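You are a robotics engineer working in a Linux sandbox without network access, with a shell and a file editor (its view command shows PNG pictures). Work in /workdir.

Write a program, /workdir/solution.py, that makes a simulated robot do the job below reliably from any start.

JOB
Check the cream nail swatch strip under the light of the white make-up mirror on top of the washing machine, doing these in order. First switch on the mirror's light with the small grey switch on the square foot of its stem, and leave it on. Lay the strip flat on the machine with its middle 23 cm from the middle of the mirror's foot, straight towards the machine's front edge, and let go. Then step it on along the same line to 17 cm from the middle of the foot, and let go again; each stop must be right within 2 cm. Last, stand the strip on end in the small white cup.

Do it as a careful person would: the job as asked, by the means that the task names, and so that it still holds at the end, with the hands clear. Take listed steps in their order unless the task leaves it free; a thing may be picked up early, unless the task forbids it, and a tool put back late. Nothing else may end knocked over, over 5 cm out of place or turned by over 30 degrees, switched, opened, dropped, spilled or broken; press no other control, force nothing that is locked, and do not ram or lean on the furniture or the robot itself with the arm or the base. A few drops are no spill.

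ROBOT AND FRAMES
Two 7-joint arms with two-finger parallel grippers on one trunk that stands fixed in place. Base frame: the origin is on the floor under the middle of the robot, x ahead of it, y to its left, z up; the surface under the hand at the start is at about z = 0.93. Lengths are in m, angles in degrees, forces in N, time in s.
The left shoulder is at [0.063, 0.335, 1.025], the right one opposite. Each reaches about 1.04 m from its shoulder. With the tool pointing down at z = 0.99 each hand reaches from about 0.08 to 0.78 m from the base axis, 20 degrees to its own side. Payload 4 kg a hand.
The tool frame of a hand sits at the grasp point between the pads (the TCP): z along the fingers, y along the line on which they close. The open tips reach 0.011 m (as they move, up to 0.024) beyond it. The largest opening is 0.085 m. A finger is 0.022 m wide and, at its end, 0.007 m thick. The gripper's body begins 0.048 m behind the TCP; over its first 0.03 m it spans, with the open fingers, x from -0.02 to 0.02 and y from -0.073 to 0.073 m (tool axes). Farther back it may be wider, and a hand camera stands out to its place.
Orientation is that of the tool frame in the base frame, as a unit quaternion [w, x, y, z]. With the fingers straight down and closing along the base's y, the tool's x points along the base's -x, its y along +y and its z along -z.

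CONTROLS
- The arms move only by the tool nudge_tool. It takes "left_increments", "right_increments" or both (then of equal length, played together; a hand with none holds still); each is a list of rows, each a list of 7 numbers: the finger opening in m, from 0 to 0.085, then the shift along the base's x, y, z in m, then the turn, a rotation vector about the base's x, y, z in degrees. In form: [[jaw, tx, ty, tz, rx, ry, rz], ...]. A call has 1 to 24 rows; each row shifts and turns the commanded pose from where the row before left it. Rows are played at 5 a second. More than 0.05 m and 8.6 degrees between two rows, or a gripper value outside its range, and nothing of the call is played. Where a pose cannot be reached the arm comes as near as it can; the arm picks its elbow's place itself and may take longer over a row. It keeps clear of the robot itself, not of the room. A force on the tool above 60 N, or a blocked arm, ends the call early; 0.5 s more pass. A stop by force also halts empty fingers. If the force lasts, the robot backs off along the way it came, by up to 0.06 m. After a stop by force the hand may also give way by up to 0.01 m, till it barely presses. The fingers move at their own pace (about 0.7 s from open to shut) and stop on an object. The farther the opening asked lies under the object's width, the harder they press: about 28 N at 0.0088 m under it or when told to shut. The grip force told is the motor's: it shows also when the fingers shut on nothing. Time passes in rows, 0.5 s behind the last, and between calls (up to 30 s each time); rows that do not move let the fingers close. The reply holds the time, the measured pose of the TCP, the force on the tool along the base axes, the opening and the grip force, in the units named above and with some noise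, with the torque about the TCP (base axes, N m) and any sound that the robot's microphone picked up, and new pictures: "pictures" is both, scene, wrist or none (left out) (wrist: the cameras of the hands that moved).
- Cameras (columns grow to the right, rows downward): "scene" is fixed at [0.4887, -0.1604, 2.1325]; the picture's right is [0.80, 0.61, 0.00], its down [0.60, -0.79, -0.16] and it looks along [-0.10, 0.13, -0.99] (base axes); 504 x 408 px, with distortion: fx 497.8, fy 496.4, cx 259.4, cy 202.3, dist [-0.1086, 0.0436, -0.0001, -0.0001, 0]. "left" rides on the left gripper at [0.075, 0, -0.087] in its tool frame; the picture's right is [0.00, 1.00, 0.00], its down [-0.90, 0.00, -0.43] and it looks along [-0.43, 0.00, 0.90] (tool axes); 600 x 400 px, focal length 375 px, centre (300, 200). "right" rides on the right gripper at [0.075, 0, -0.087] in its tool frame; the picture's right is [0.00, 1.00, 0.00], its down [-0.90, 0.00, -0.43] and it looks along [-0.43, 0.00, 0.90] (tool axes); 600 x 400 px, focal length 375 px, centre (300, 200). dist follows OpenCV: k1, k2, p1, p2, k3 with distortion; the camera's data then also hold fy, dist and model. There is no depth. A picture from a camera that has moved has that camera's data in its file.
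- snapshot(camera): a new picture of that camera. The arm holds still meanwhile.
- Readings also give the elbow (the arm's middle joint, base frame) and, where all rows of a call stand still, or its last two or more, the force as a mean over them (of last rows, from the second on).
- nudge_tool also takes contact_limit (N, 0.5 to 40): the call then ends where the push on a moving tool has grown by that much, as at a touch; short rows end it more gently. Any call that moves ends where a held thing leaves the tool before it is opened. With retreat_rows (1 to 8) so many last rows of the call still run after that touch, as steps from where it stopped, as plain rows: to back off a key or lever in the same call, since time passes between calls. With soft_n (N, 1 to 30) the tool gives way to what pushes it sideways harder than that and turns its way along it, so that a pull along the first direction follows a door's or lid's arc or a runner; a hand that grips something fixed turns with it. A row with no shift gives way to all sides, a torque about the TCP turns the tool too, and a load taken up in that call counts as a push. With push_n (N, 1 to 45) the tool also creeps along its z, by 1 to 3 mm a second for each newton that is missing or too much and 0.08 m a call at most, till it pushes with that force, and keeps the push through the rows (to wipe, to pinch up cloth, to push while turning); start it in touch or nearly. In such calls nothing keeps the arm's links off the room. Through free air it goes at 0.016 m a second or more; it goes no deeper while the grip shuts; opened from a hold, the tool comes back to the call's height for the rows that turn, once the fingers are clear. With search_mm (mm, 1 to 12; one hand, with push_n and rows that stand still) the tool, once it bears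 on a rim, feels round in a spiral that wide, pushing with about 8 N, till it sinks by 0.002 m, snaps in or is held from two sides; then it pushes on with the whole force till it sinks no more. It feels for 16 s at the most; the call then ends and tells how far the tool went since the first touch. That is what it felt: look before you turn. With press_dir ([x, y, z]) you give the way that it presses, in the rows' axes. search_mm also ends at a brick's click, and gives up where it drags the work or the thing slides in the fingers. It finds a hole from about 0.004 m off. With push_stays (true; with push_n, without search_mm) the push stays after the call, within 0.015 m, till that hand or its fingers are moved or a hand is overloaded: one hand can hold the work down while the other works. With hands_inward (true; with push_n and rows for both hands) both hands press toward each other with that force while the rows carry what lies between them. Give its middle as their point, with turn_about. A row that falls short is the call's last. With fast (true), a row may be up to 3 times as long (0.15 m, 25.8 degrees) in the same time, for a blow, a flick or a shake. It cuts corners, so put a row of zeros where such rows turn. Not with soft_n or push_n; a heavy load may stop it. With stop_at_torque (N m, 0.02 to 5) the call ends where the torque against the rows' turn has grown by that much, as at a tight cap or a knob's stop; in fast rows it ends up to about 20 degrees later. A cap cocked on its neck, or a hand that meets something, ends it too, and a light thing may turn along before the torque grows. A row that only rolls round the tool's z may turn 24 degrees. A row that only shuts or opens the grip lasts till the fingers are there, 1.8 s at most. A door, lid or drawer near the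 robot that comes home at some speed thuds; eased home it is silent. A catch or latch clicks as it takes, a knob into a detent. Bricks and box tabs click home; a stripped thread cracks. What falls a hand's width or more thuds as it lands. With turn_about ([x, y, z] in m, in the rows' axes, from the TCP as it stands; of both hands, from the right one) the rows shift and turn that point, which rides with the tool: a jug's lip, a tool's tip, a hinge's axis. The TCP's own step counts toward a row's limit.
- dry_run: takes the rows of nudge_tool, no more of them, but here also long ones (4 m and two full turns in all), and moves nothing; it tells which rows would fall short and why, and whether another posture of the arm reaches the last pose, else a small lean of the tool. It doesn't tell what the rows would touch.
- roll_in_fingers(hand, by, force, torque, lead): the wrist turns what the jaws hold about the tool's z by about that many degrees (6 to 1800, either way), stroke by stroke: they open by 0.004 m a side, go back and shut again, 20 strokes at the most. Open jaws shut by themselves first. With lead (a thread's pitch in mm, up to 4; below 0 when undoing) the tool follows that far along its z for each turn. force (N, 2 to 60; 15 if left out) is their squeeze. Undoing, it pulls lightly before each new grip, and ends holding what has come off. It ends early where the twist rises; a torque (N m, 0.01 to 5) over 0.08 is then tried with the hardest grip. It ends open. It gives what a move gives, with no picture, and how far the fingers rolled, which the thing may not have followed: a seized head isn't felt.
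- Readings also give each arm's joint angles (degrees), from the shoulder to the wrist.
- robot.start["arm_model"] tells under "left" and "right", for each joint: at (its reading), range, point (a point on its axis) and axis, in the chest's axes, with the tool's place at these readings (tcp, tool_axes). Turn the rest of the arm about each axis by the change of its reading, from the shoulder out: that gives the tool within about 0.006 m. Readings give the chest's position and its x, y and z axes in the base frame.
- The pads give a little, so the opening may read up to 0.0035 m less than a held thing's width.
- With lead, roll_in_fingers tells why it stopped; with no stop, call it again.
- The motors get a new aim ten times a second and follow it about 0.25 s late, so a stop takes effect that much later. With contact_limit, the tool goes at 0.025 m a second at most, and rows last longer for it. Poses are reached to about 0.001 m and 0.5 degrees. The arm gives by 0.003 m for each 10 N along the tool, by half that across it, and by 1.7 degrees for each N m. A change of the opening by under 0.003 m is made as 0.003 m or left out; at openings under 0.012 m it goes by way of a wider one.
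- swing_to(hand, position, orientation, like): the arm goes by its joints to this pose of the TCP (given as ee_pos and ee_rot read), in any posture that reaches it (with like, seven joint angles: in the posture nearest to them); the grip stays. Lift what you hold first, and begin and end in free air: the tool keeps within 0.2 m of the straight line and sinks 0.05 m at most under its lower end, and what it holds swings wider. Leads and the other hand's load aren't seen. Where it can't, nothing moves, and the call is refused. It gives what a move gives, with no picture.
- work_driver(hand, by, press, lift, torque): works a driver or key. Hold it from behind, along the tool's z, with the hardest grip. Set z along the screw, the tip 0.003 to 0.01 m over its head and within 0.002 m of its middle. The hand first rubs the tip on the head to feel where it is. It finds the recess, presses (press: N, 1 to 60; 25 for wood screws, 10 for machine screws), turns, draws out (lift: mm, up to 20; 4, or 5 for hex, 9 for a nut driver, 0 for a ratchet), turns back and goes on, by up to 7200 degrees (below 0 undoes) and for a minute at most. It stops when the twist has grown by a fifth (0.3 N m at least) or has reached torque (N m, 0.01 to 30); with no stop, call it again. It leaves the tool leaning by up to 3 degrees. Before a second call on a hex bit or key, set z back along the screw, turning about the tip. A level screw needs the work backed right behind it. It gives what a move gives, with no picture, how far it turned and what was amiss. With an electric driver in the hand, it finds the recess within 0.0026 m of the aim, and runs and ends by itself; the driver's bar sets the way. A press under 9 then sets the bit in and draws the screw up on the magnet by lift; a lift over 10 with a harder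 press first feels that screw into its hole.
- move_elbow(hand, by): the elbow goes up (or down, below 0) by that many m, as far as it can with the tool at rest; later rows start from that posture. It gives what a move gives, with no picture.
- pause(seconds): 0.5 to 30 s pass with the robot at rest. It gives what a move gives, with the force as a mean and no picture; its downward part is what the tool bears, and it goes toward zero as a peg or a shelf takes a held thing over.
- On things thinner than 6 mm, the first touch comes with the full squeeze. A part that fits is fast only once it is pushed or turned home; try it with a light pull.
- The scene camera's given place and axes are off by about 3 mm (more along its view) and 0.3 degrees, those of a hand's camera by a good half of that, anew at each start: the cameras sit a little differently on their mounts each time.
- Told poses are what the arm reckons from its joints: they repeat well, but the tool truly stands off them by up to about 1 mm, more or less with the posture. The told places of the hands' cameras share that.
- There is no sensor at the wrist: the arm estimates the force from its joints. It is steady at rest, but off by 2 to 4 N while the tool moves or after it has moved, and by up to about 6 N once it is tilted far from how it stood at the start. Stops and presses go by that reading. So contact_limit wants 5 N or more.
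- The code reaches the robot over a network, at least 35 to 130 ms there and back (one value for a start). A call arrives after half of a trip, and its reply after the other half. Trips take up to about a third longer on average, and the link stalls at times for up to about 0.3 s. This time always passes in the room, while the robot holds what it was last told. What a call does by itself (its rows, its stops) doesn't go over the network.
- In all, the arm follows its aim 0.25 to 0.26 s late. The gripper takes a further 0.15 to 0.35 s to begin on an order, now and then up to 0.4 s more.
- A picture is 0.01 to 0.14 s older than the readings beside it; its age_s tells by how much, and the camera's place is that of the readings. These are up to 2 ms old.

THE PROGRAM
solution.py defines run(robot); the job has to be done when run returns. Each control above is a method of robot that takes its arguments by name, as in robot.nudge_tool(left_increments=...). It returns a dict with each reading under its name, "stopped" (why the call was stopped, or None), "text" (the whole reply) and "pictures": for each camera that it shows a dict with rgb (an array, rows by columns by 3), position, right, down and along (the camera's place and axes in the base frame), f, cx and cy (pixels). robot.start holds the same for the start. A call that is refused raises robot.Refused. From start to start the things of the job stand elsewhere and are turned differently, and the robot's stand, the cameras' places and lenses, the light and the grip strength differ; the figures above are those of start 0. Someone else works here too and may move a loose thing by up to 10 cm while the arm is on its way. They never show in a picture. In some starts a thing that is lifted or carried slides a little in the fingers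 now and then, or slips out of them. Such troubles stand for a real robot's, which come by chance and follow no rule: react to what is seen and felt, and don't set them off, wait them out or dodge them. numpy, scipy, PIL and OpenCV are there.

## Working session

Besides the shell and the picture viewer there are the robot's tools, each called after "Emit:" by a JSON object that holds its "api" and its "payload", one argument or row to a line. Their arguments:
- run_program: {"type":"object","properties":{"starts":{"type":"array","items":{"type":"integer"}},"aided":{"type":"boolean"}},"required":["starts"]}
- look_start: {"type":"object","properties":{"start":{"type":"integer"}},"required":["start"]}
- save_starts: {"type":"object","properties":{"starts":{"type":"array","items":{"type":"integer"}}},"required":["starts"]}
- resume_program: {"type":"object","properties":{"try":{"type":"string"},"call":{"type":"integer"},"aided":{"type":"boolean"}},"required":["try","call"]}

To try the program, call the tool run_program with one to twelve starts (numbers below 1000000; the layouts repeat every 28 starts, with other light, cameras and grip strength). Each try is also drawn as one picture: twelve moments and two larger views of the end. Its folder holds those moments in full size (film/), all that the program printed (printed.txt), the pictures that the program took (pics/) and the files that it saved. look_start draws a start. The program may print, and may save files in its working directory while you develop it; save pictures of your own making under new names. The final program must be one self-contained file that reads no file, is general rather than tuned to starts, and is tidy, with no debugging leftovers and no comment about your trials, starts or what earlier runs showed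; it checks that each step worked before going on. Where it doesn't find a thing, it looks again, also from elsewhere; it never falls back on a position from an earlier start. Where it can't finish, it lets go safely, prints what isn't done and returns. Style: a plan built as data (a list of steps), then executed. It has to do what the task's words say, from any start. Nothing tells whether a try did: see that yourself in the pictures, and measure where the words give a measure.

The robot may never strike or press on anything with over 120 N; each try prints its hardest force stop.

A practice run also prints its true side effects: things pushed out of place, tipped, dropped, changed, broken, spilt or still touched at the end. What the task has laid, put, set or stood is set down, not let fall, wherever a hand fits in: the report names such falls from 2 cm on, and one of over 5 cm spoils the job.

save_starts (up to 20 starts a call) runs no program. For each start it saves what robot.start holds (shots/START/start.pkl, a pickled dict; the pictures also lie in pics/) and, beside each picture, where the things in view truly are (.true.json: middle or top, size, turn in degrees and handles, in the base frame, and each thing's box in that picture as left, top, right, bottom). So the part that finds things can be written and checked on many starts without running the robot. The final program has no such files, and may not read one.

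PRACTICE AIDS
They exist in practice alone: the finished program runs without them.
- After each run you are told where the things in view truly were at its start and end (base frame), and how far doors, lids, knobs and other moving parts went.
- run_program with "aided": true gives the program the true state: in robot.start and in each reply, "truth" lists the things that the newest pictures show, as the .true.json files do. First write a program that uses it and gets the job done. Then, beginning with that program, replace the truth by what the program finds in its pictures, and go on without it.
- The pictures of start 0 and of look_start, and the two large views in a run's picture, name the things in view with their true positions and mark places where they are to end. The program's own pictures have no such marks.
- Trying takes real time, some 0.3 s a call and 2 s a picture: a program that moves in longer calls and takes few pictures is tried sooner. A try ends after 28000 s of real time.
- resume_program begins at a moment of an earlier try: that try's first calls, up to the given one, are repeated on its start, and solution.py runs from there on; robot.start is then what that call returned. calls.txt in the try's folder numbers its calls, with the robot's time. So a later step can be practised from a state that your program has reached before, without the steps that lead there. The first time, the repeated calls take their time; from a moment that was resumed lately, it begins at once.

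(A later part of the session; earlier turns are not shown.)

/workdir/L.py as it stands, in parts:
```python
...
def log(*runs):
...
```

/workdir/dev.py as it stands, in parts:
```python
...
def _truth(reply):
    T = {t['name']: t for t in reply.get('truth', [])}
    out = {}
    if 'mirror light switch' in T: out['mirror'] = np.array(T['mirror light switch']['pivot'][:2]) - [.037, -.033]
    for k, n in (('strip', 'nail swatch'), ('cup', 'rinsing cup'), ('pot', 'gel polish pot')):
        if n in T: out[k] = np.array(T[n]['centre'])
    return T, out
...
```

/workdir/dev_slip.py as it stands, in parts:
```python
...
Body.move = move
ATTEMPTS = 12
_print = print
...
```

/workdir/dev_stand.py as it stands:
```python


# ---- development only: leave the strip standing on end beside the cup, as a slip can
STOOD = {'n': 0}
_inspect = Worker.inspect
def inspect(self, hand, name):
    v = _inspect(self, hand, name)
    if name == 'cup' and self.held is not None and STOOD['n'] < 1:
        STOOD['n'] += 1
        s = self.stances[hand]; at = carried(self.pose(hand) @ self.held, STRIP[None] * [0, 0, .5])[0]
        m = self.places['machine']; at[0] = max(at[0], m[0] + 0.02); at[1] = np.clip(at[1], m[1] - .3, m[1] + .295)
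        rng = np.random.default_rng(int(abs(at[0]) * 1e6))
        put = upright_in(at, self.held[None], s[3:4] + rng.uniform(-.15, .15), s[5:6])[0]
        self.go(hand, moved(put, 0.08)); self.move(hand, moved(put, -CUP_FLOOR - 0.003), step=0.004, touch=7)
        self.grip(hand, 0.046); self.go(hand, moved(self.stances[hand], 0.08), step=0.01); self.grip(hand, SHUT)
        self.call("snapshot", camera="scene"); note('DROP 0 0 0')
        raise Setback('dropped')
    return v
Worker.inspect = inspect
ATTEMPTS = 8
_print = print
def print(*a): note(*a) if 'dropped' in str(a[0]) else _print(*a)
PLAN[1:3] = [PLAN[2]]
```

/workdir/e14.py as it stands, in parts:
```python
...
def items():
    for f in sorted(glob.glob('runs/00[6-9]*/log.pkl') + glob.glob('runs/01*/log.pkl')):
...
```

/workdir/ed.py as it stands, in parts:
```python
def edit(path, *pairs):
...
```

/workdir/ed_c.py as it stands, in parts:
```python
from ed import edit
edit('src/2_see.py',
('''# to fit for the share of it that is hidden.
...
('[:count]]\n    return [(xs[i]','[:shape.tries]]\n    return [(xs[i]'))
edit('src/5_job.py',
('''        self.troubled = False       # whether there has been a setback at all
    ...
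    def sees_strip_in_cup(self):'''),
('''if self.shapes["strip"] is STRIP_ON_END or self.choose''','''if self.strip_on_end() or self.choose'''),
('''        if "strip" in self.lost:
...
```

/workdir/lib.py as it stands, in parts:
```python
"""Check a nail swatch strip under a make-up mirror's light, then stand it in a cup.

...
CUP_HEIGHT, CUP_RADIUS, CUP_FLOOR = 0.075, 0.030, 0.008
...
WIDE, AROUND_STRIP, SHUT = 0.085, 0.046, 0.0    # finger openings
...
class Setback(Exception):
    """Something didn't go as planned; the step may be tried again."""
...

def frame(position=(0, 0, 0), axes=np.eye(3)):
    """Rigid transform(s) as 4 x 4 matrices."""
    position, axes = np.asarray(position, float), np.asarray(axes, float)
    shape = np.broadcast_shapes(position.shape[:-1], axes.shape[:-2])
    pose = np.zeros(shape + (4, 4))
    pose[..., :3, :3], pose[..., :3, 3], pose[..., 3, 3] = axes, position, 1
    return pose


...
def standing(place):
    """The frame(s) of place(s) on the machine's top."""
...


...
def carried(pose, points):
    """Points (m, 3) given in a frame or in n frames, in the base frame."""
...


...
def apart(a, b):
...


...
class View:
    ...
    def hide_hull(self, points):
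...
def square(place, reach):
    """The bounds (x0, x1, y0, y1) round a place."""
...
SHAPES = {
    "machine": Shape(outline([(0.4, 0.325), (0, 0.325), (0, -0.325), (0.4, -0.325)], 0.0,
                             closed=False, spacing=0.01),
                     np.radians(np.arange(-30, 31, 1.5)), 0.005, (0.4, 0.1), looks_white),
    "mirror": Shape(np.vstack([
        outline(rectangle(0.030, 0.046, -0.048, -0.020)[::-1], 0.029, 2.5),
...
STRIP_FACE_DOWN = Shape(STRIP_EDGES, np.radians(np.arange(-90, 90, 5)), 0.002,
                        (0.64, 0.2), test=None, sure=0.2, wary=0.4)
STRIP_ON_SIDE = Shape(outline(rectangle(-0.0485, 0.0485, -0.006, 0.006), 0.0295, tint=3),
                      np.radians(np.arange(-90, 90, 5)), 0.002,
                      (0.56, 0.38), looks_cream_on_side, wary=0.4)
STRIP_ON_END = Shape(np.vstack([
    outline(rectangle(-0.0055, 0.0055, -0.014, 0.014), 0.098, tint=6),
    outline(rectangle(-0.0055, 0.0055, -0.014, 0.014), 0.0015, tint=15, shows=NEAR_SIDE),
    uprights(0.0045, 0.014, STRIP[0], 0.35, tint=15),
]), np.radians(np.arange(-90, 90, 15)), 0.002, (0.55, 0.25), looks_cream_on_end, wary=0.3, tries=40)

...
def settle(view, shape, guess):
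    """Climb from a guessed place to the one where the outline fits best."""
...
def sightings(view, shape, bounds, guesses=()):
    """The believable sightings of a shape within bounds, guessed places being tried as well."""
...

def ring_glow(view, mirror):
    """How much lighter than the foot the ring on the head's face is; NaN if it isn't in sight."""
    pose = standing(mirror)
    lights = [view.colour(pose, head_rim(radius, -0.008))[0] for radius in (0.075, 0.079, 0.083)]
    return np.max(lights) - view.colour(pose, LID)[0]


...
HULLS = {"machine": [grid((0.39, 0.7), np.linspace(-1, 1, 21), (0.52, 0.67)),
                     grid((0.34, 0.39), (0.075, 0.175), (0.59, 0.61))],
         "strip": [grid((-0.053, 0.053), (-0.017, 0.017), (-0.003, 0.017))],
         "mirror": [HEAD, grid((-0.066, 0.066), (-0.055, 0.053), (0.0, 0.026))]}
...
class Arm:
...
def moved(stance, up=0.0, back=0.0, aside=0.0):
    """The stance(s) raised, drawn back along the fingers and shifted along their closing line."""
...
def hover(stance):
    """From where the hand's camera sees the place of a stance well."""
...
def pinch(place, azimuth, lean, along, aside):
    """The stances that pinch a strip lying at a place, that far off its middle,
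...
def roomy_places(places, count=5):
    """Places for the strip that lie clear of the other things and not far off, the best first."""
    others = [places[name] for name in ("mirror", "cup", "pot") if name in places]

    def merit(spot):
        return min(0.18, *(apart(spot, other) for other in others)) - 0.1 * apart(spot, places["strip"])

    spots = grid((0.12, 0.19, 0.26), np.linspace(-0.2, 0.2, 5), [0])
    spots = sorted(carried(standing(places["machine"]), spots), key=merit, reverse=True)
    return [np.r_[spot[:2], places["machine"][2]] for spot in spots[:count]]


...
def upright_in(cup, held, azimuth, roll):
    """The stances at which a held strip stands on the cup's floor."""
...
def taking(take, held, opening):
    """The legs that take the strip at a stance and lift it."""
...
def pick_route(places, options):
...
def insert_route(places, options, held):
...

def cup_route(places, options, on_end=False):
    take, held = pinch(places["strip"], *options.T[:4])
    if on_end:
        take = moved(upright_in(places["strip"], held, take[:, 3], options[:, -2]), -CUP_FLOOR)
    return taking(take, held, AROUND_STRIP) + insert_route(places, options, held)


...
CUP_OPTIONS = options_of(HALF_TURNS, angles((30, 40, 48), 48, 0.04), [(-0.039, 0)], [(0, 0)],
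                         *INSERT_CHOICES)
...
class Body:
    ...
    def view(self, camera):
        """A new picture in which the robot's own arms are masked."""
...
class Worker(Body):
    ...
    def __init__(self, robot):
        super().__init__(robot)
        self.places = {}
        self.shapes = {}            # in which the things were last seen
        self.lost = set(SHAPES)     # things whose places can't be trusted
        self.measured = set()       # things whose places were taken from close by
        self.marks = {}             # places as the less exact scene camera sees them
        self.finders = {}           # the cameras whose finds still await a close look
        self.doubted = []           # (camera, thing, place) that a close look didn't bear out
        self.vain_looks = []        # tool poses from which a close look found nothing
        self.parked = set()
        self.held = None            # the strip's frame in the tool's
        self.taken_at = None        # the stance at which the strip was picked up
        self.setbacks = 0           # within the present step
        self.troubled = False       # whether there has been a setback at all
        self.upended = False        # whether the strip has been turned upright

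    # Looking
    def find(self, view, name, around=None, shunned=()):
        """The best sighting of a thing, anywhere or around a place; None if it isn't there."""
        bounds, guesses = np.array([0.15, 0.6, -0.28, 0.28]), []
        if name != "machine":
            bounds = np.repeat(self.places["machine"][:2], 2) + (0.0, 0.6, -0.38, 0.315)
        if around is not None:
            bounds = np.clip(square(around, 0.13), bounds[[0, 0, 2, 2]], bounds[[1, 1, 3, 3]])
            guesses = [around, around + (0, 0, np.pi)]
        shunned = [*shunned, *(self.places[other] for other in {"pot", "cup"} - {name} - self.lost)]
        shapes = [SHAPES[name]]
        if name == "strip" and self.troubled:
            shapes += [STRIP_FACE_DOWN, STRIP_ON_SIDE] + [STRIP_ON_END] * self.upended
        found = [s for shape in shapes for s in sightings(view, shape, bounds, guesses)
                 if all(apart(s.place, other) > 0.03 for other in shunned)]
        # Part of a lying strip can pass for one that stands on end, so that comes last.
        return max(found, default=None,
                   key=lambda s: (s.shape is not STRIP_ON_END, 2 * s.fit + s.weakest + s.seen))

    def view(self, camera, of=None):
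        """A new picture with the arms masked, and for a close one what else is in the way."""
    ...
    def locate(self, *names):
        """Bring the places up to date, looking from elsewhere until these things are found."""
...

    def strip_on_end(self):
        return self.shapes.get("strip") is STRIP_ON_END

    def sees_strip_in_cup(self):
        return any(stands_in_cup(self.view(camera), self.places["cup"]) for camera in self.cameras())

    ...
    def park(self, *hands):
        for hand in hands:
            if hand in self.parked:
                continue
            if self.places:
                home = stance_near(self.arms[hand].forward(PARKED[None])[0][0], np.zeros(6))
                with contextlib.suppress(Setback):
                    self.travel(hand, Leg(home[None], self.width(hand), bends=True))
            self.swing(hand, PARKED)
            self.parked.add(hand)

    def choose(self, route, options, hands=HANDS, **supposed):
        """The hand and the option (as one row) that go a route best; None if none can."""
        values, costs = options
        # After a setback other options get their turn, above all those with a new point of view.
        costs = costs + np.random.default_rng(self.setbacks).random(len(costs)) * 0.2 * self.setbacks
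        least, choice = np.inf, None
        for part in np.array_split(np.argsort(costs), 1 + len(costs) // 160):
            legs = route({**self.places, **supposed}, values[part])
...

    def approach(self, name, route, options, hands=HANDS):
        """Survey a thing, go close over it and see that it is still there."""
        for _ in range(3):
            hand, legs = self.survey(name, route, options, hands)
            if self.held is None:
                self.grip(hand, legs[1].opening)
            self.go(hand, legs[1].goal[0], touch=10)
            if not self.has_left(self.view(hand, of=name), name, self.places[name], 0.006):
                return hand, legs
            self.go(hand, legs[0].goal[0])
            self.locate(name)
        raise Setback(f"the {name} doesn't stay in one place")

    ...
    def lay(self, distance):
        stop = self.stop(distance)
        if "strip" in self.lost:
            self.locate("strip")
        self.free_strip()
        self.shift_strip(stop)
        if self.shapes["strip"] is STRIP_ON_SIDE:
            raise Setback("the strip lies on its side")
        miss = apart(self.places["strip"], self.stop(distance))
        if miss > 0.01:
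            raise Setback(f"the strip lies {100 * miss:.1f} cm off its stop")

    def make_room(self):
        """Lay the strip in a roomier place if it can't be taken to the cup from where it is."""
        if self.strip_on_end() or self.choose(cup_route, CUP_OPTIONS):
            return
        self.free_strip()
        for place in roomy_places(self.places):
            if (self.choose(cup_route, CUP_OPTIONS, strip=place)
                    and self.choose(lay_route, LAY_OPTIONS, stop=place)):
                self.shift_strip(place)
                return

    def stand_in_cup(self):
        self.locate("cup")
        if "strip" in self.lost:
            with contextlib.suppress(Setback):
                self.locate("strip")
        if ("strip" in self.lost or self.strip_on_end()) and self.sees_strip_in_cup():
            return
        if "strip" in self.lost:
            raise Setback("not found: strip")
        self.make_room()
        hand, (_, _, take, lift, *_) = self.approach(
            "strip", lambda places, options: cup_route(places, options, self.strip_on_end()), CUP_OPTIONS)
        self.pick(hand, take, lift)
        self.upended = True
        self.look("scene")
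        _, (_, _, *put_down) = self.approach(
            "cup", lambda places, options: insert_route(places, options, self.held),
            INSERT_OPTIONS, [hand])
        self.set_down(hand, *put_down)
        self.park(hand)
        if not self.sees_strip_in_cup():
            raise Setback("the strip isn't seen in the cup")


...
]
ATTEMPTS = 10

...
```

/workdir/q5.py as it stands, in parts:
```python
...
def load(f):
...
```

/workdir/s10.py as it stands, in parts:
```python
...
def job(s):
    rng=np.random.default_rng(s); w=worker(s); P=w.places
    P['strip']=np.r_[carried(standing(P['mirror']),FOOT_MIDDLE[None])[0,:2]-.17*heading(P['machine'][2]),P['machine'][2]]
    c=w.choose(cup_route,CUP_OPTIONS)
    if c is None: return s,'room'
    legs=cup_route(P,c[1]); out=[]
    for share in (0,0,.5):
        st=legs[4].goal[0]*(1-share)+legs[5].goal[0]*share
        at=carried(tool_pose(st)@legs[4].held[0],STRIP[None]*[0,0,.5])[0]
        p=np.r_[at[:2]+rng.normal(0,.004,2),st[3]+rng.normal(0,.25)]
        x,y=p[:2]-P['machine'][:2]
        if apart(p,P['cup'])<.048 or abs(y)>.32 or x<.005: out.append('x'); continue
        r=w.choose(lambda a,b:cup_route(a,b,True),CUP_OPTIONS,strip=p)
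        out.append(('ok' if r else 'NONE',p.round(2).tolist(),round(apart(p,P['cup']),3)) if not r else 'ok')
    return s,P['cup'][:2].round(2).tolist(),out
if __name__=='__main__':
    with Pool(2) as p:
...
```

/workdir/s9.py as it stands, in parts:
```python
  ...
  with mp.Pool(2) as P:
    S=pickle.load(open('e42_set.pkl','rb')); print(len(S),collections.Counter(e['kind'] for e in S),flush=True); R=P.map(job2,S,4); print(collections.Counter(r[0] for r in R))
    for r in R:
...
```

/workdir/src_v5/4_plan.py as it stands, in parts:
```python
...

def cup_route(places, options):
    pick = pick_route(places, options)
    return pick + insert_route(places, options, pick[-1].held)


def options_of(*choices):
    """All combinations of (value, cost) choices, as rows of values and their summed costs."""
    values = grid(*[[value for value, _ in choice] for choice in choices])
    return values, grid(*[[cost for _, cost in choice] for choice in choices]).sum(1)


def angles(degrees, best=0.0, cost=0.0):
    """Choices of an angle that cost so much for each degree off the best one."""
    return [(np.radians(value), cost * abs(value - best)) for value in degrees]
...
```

View /workdir/m1.png

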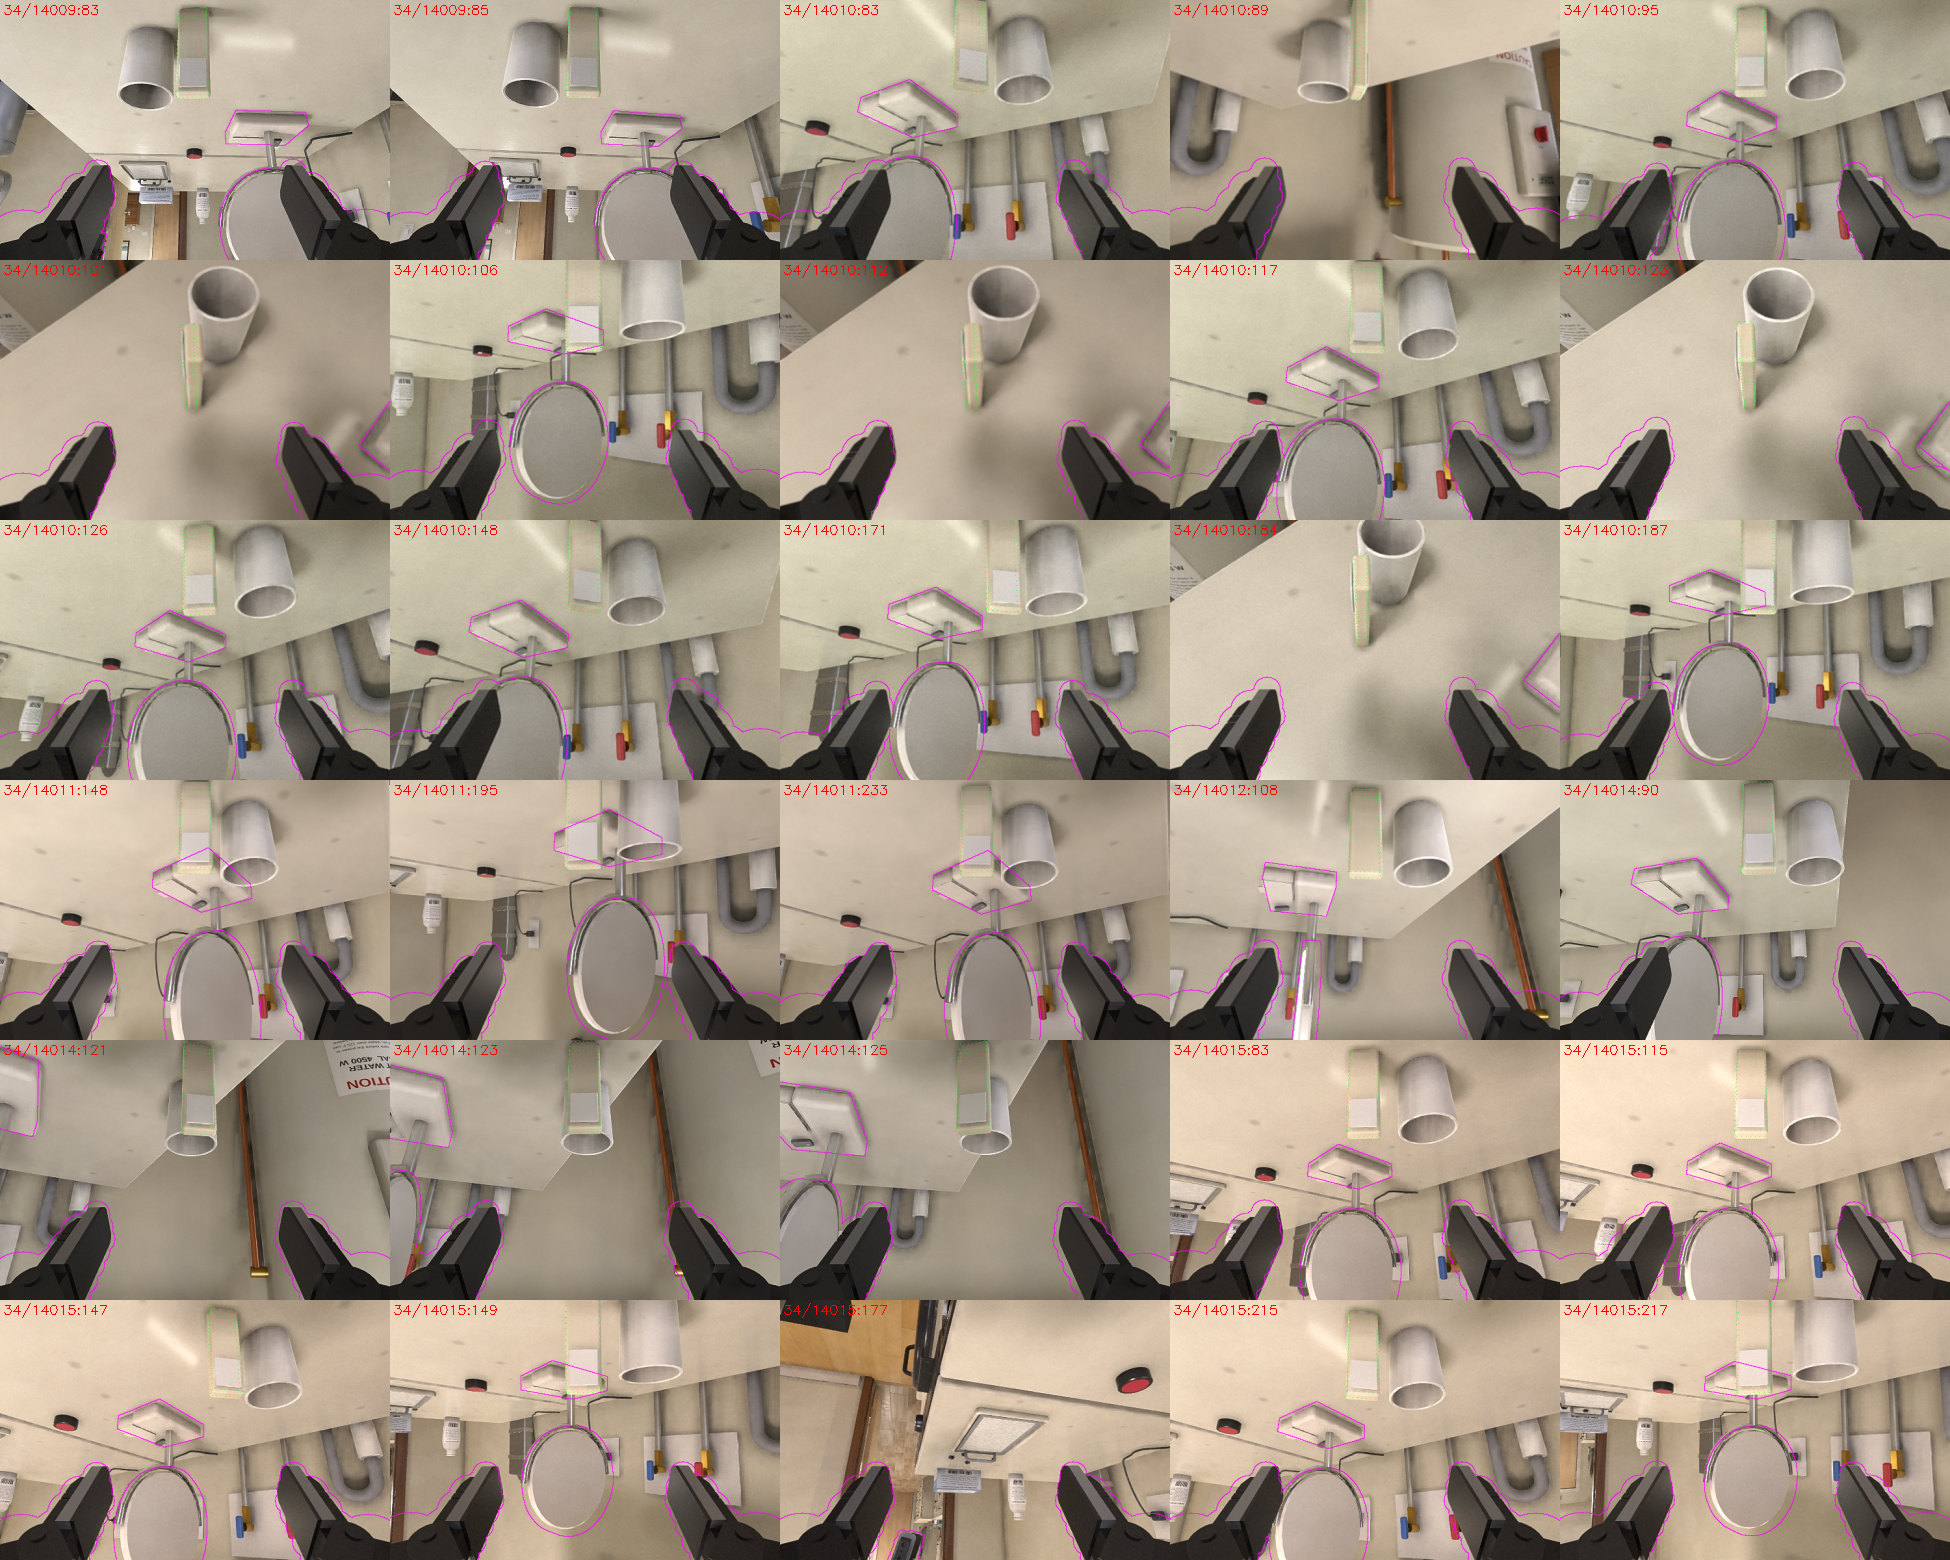

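```bash
cd /workdir && export OMP_NUM_THREADS=1 && cat > s12.py <<'E'
import L,cv2,numpy as np,pickle,multiprocessing as mp,collections,sys
from lib import *
key=lambda s:2*s.fit+s.weakest+s.seen
LY=(SHAPES['strip'],STRIP_FACE_DOWN,STRIP_ON_SIDE); END=STRIP_ON_END._replace(least=(.4,0),wary=0)
A=L.log(33,34); F=[]; seen=set(); last={}
for e in A:
    if 'nail swatch' in e['T']: last[e['run'],e['start']]=e['T']['nail swatch']
    for o in('cup','pot'):
        if o in e['truth']: last[e['run'],e['start'],o]=e['truth'][o]
        elif (e['run'],e['start'],o) in last: e['truth'][o]=last[e['run'],e['start'],o]
    s=last.get((e['run'],e['start']))
    if s is None or abs(s['centre'][2]-.98)>.002 or e['held'] is not None: continue
    k=(e['run'],e['start'],e['camera'],tuple(np.round(e['picture']['position'],2)))
    if k in seen: continue
    seen.add(k); e['T']['nail swatch']=s; e['pl']=e['places']; e['end']=True
    e['kind']='scene' if e['camera']=='scene' else 'close' if 'inspect' in e['stack'] or ('approach' in e['stack'] and 'locate' not in e['stack']) else 'lookout'; F.append(e)
def job(e):
    v=L.view(e); s=e['T'].get('nail swatch'); g=e['pl'].get('strip')
    for n in('machine','mirror'):
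        for pts in HULLS[n]: v.hide_hull(carried(standing(e['pl'][n]),pts))
    b=np.repeat(e['pl']['machine'][:2],2)+(0,.6,-.38,.315); gs=()
    if e['kind']=='close': b=np.clip(square(g,.13),b[[0,0,2,2]],b[[1,1,3,3]]); gs=(g,g+(0,0,np.pi))
    al=lambda shs:[(r.fit,r.weakest,r.seen,apart(r.place,s['centre']) if s else 9) for sh in shs for r in sightings(v,sh,b,gs) if all(apart(r.place,e['truth'][o])>.03 for o in('cup','pot') if o in e['truth'])]
    vis=settle(v,END,np.r_[s['centre'][:2],np.radians(s['yaw']+90)]).seen if e.get('end') else None
    return dict(id=e['id'],kind=e['kind'],end=e.get('end',False),on=al([END]),ly=al(LY),vis=vis)
if __name__=='__main__':
  with mp.Pool(2) as P:
    R=P.map(job,F+pickle.load(open('e42_set.pkl','rb')),4); pickle.dump(R,open('s12.pkl','wb')); print(len(F),len(R))
E
time python s12.py; cat > s13.py <<'E'
import pickle,collections
R=pickle.load(open('s12.pkl','rb')); key=lambda r:2*r[0]+r[1]+r[2]
for least,wary,hand in[((.55,.25),.3,9),((.55,.25),.3,.7),((.55,.25),.3,.5),((.5,.1),.3,9),((.5,.1),.3,.7),((.5,.1),.3,.5),((.5,.05),.1,.7),((.45,.05),.2,.7)]:
    C=collections.Counter()
    for r in R:
        if r['end'] and r['vis']<.6: continue
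        c=[(key(x)-hand,'on',x) for x in r['on'] if x[0]>least[0]+wary*(1-x[2]) and x[1]>least[1]]+[(key(x),'ly',x) for x in r['ly']]
        b=max(c,default=None)
        res='none' if b is None else b[1]+('' if b[2][3]<.012 else '~' if b[2][3]<.07 else '!')
        C[('END' if r['end'] else 'lie',r['kind'],res)]+=1
    print(least,wary,hand)
    for g in('END','lie'): print('  ',g,' | '.join(k+' '+' '.join(f"{c[2]}:{n}" for c,n in sorted(C.items()) if c[:2]==(g,k)) for k in('scene','lookout','close')))
E
python s13.py
```

```text
Still running in the background as job /tmp/bash_jobs.1000/0ea3c64623a7 (pid 13833).
```

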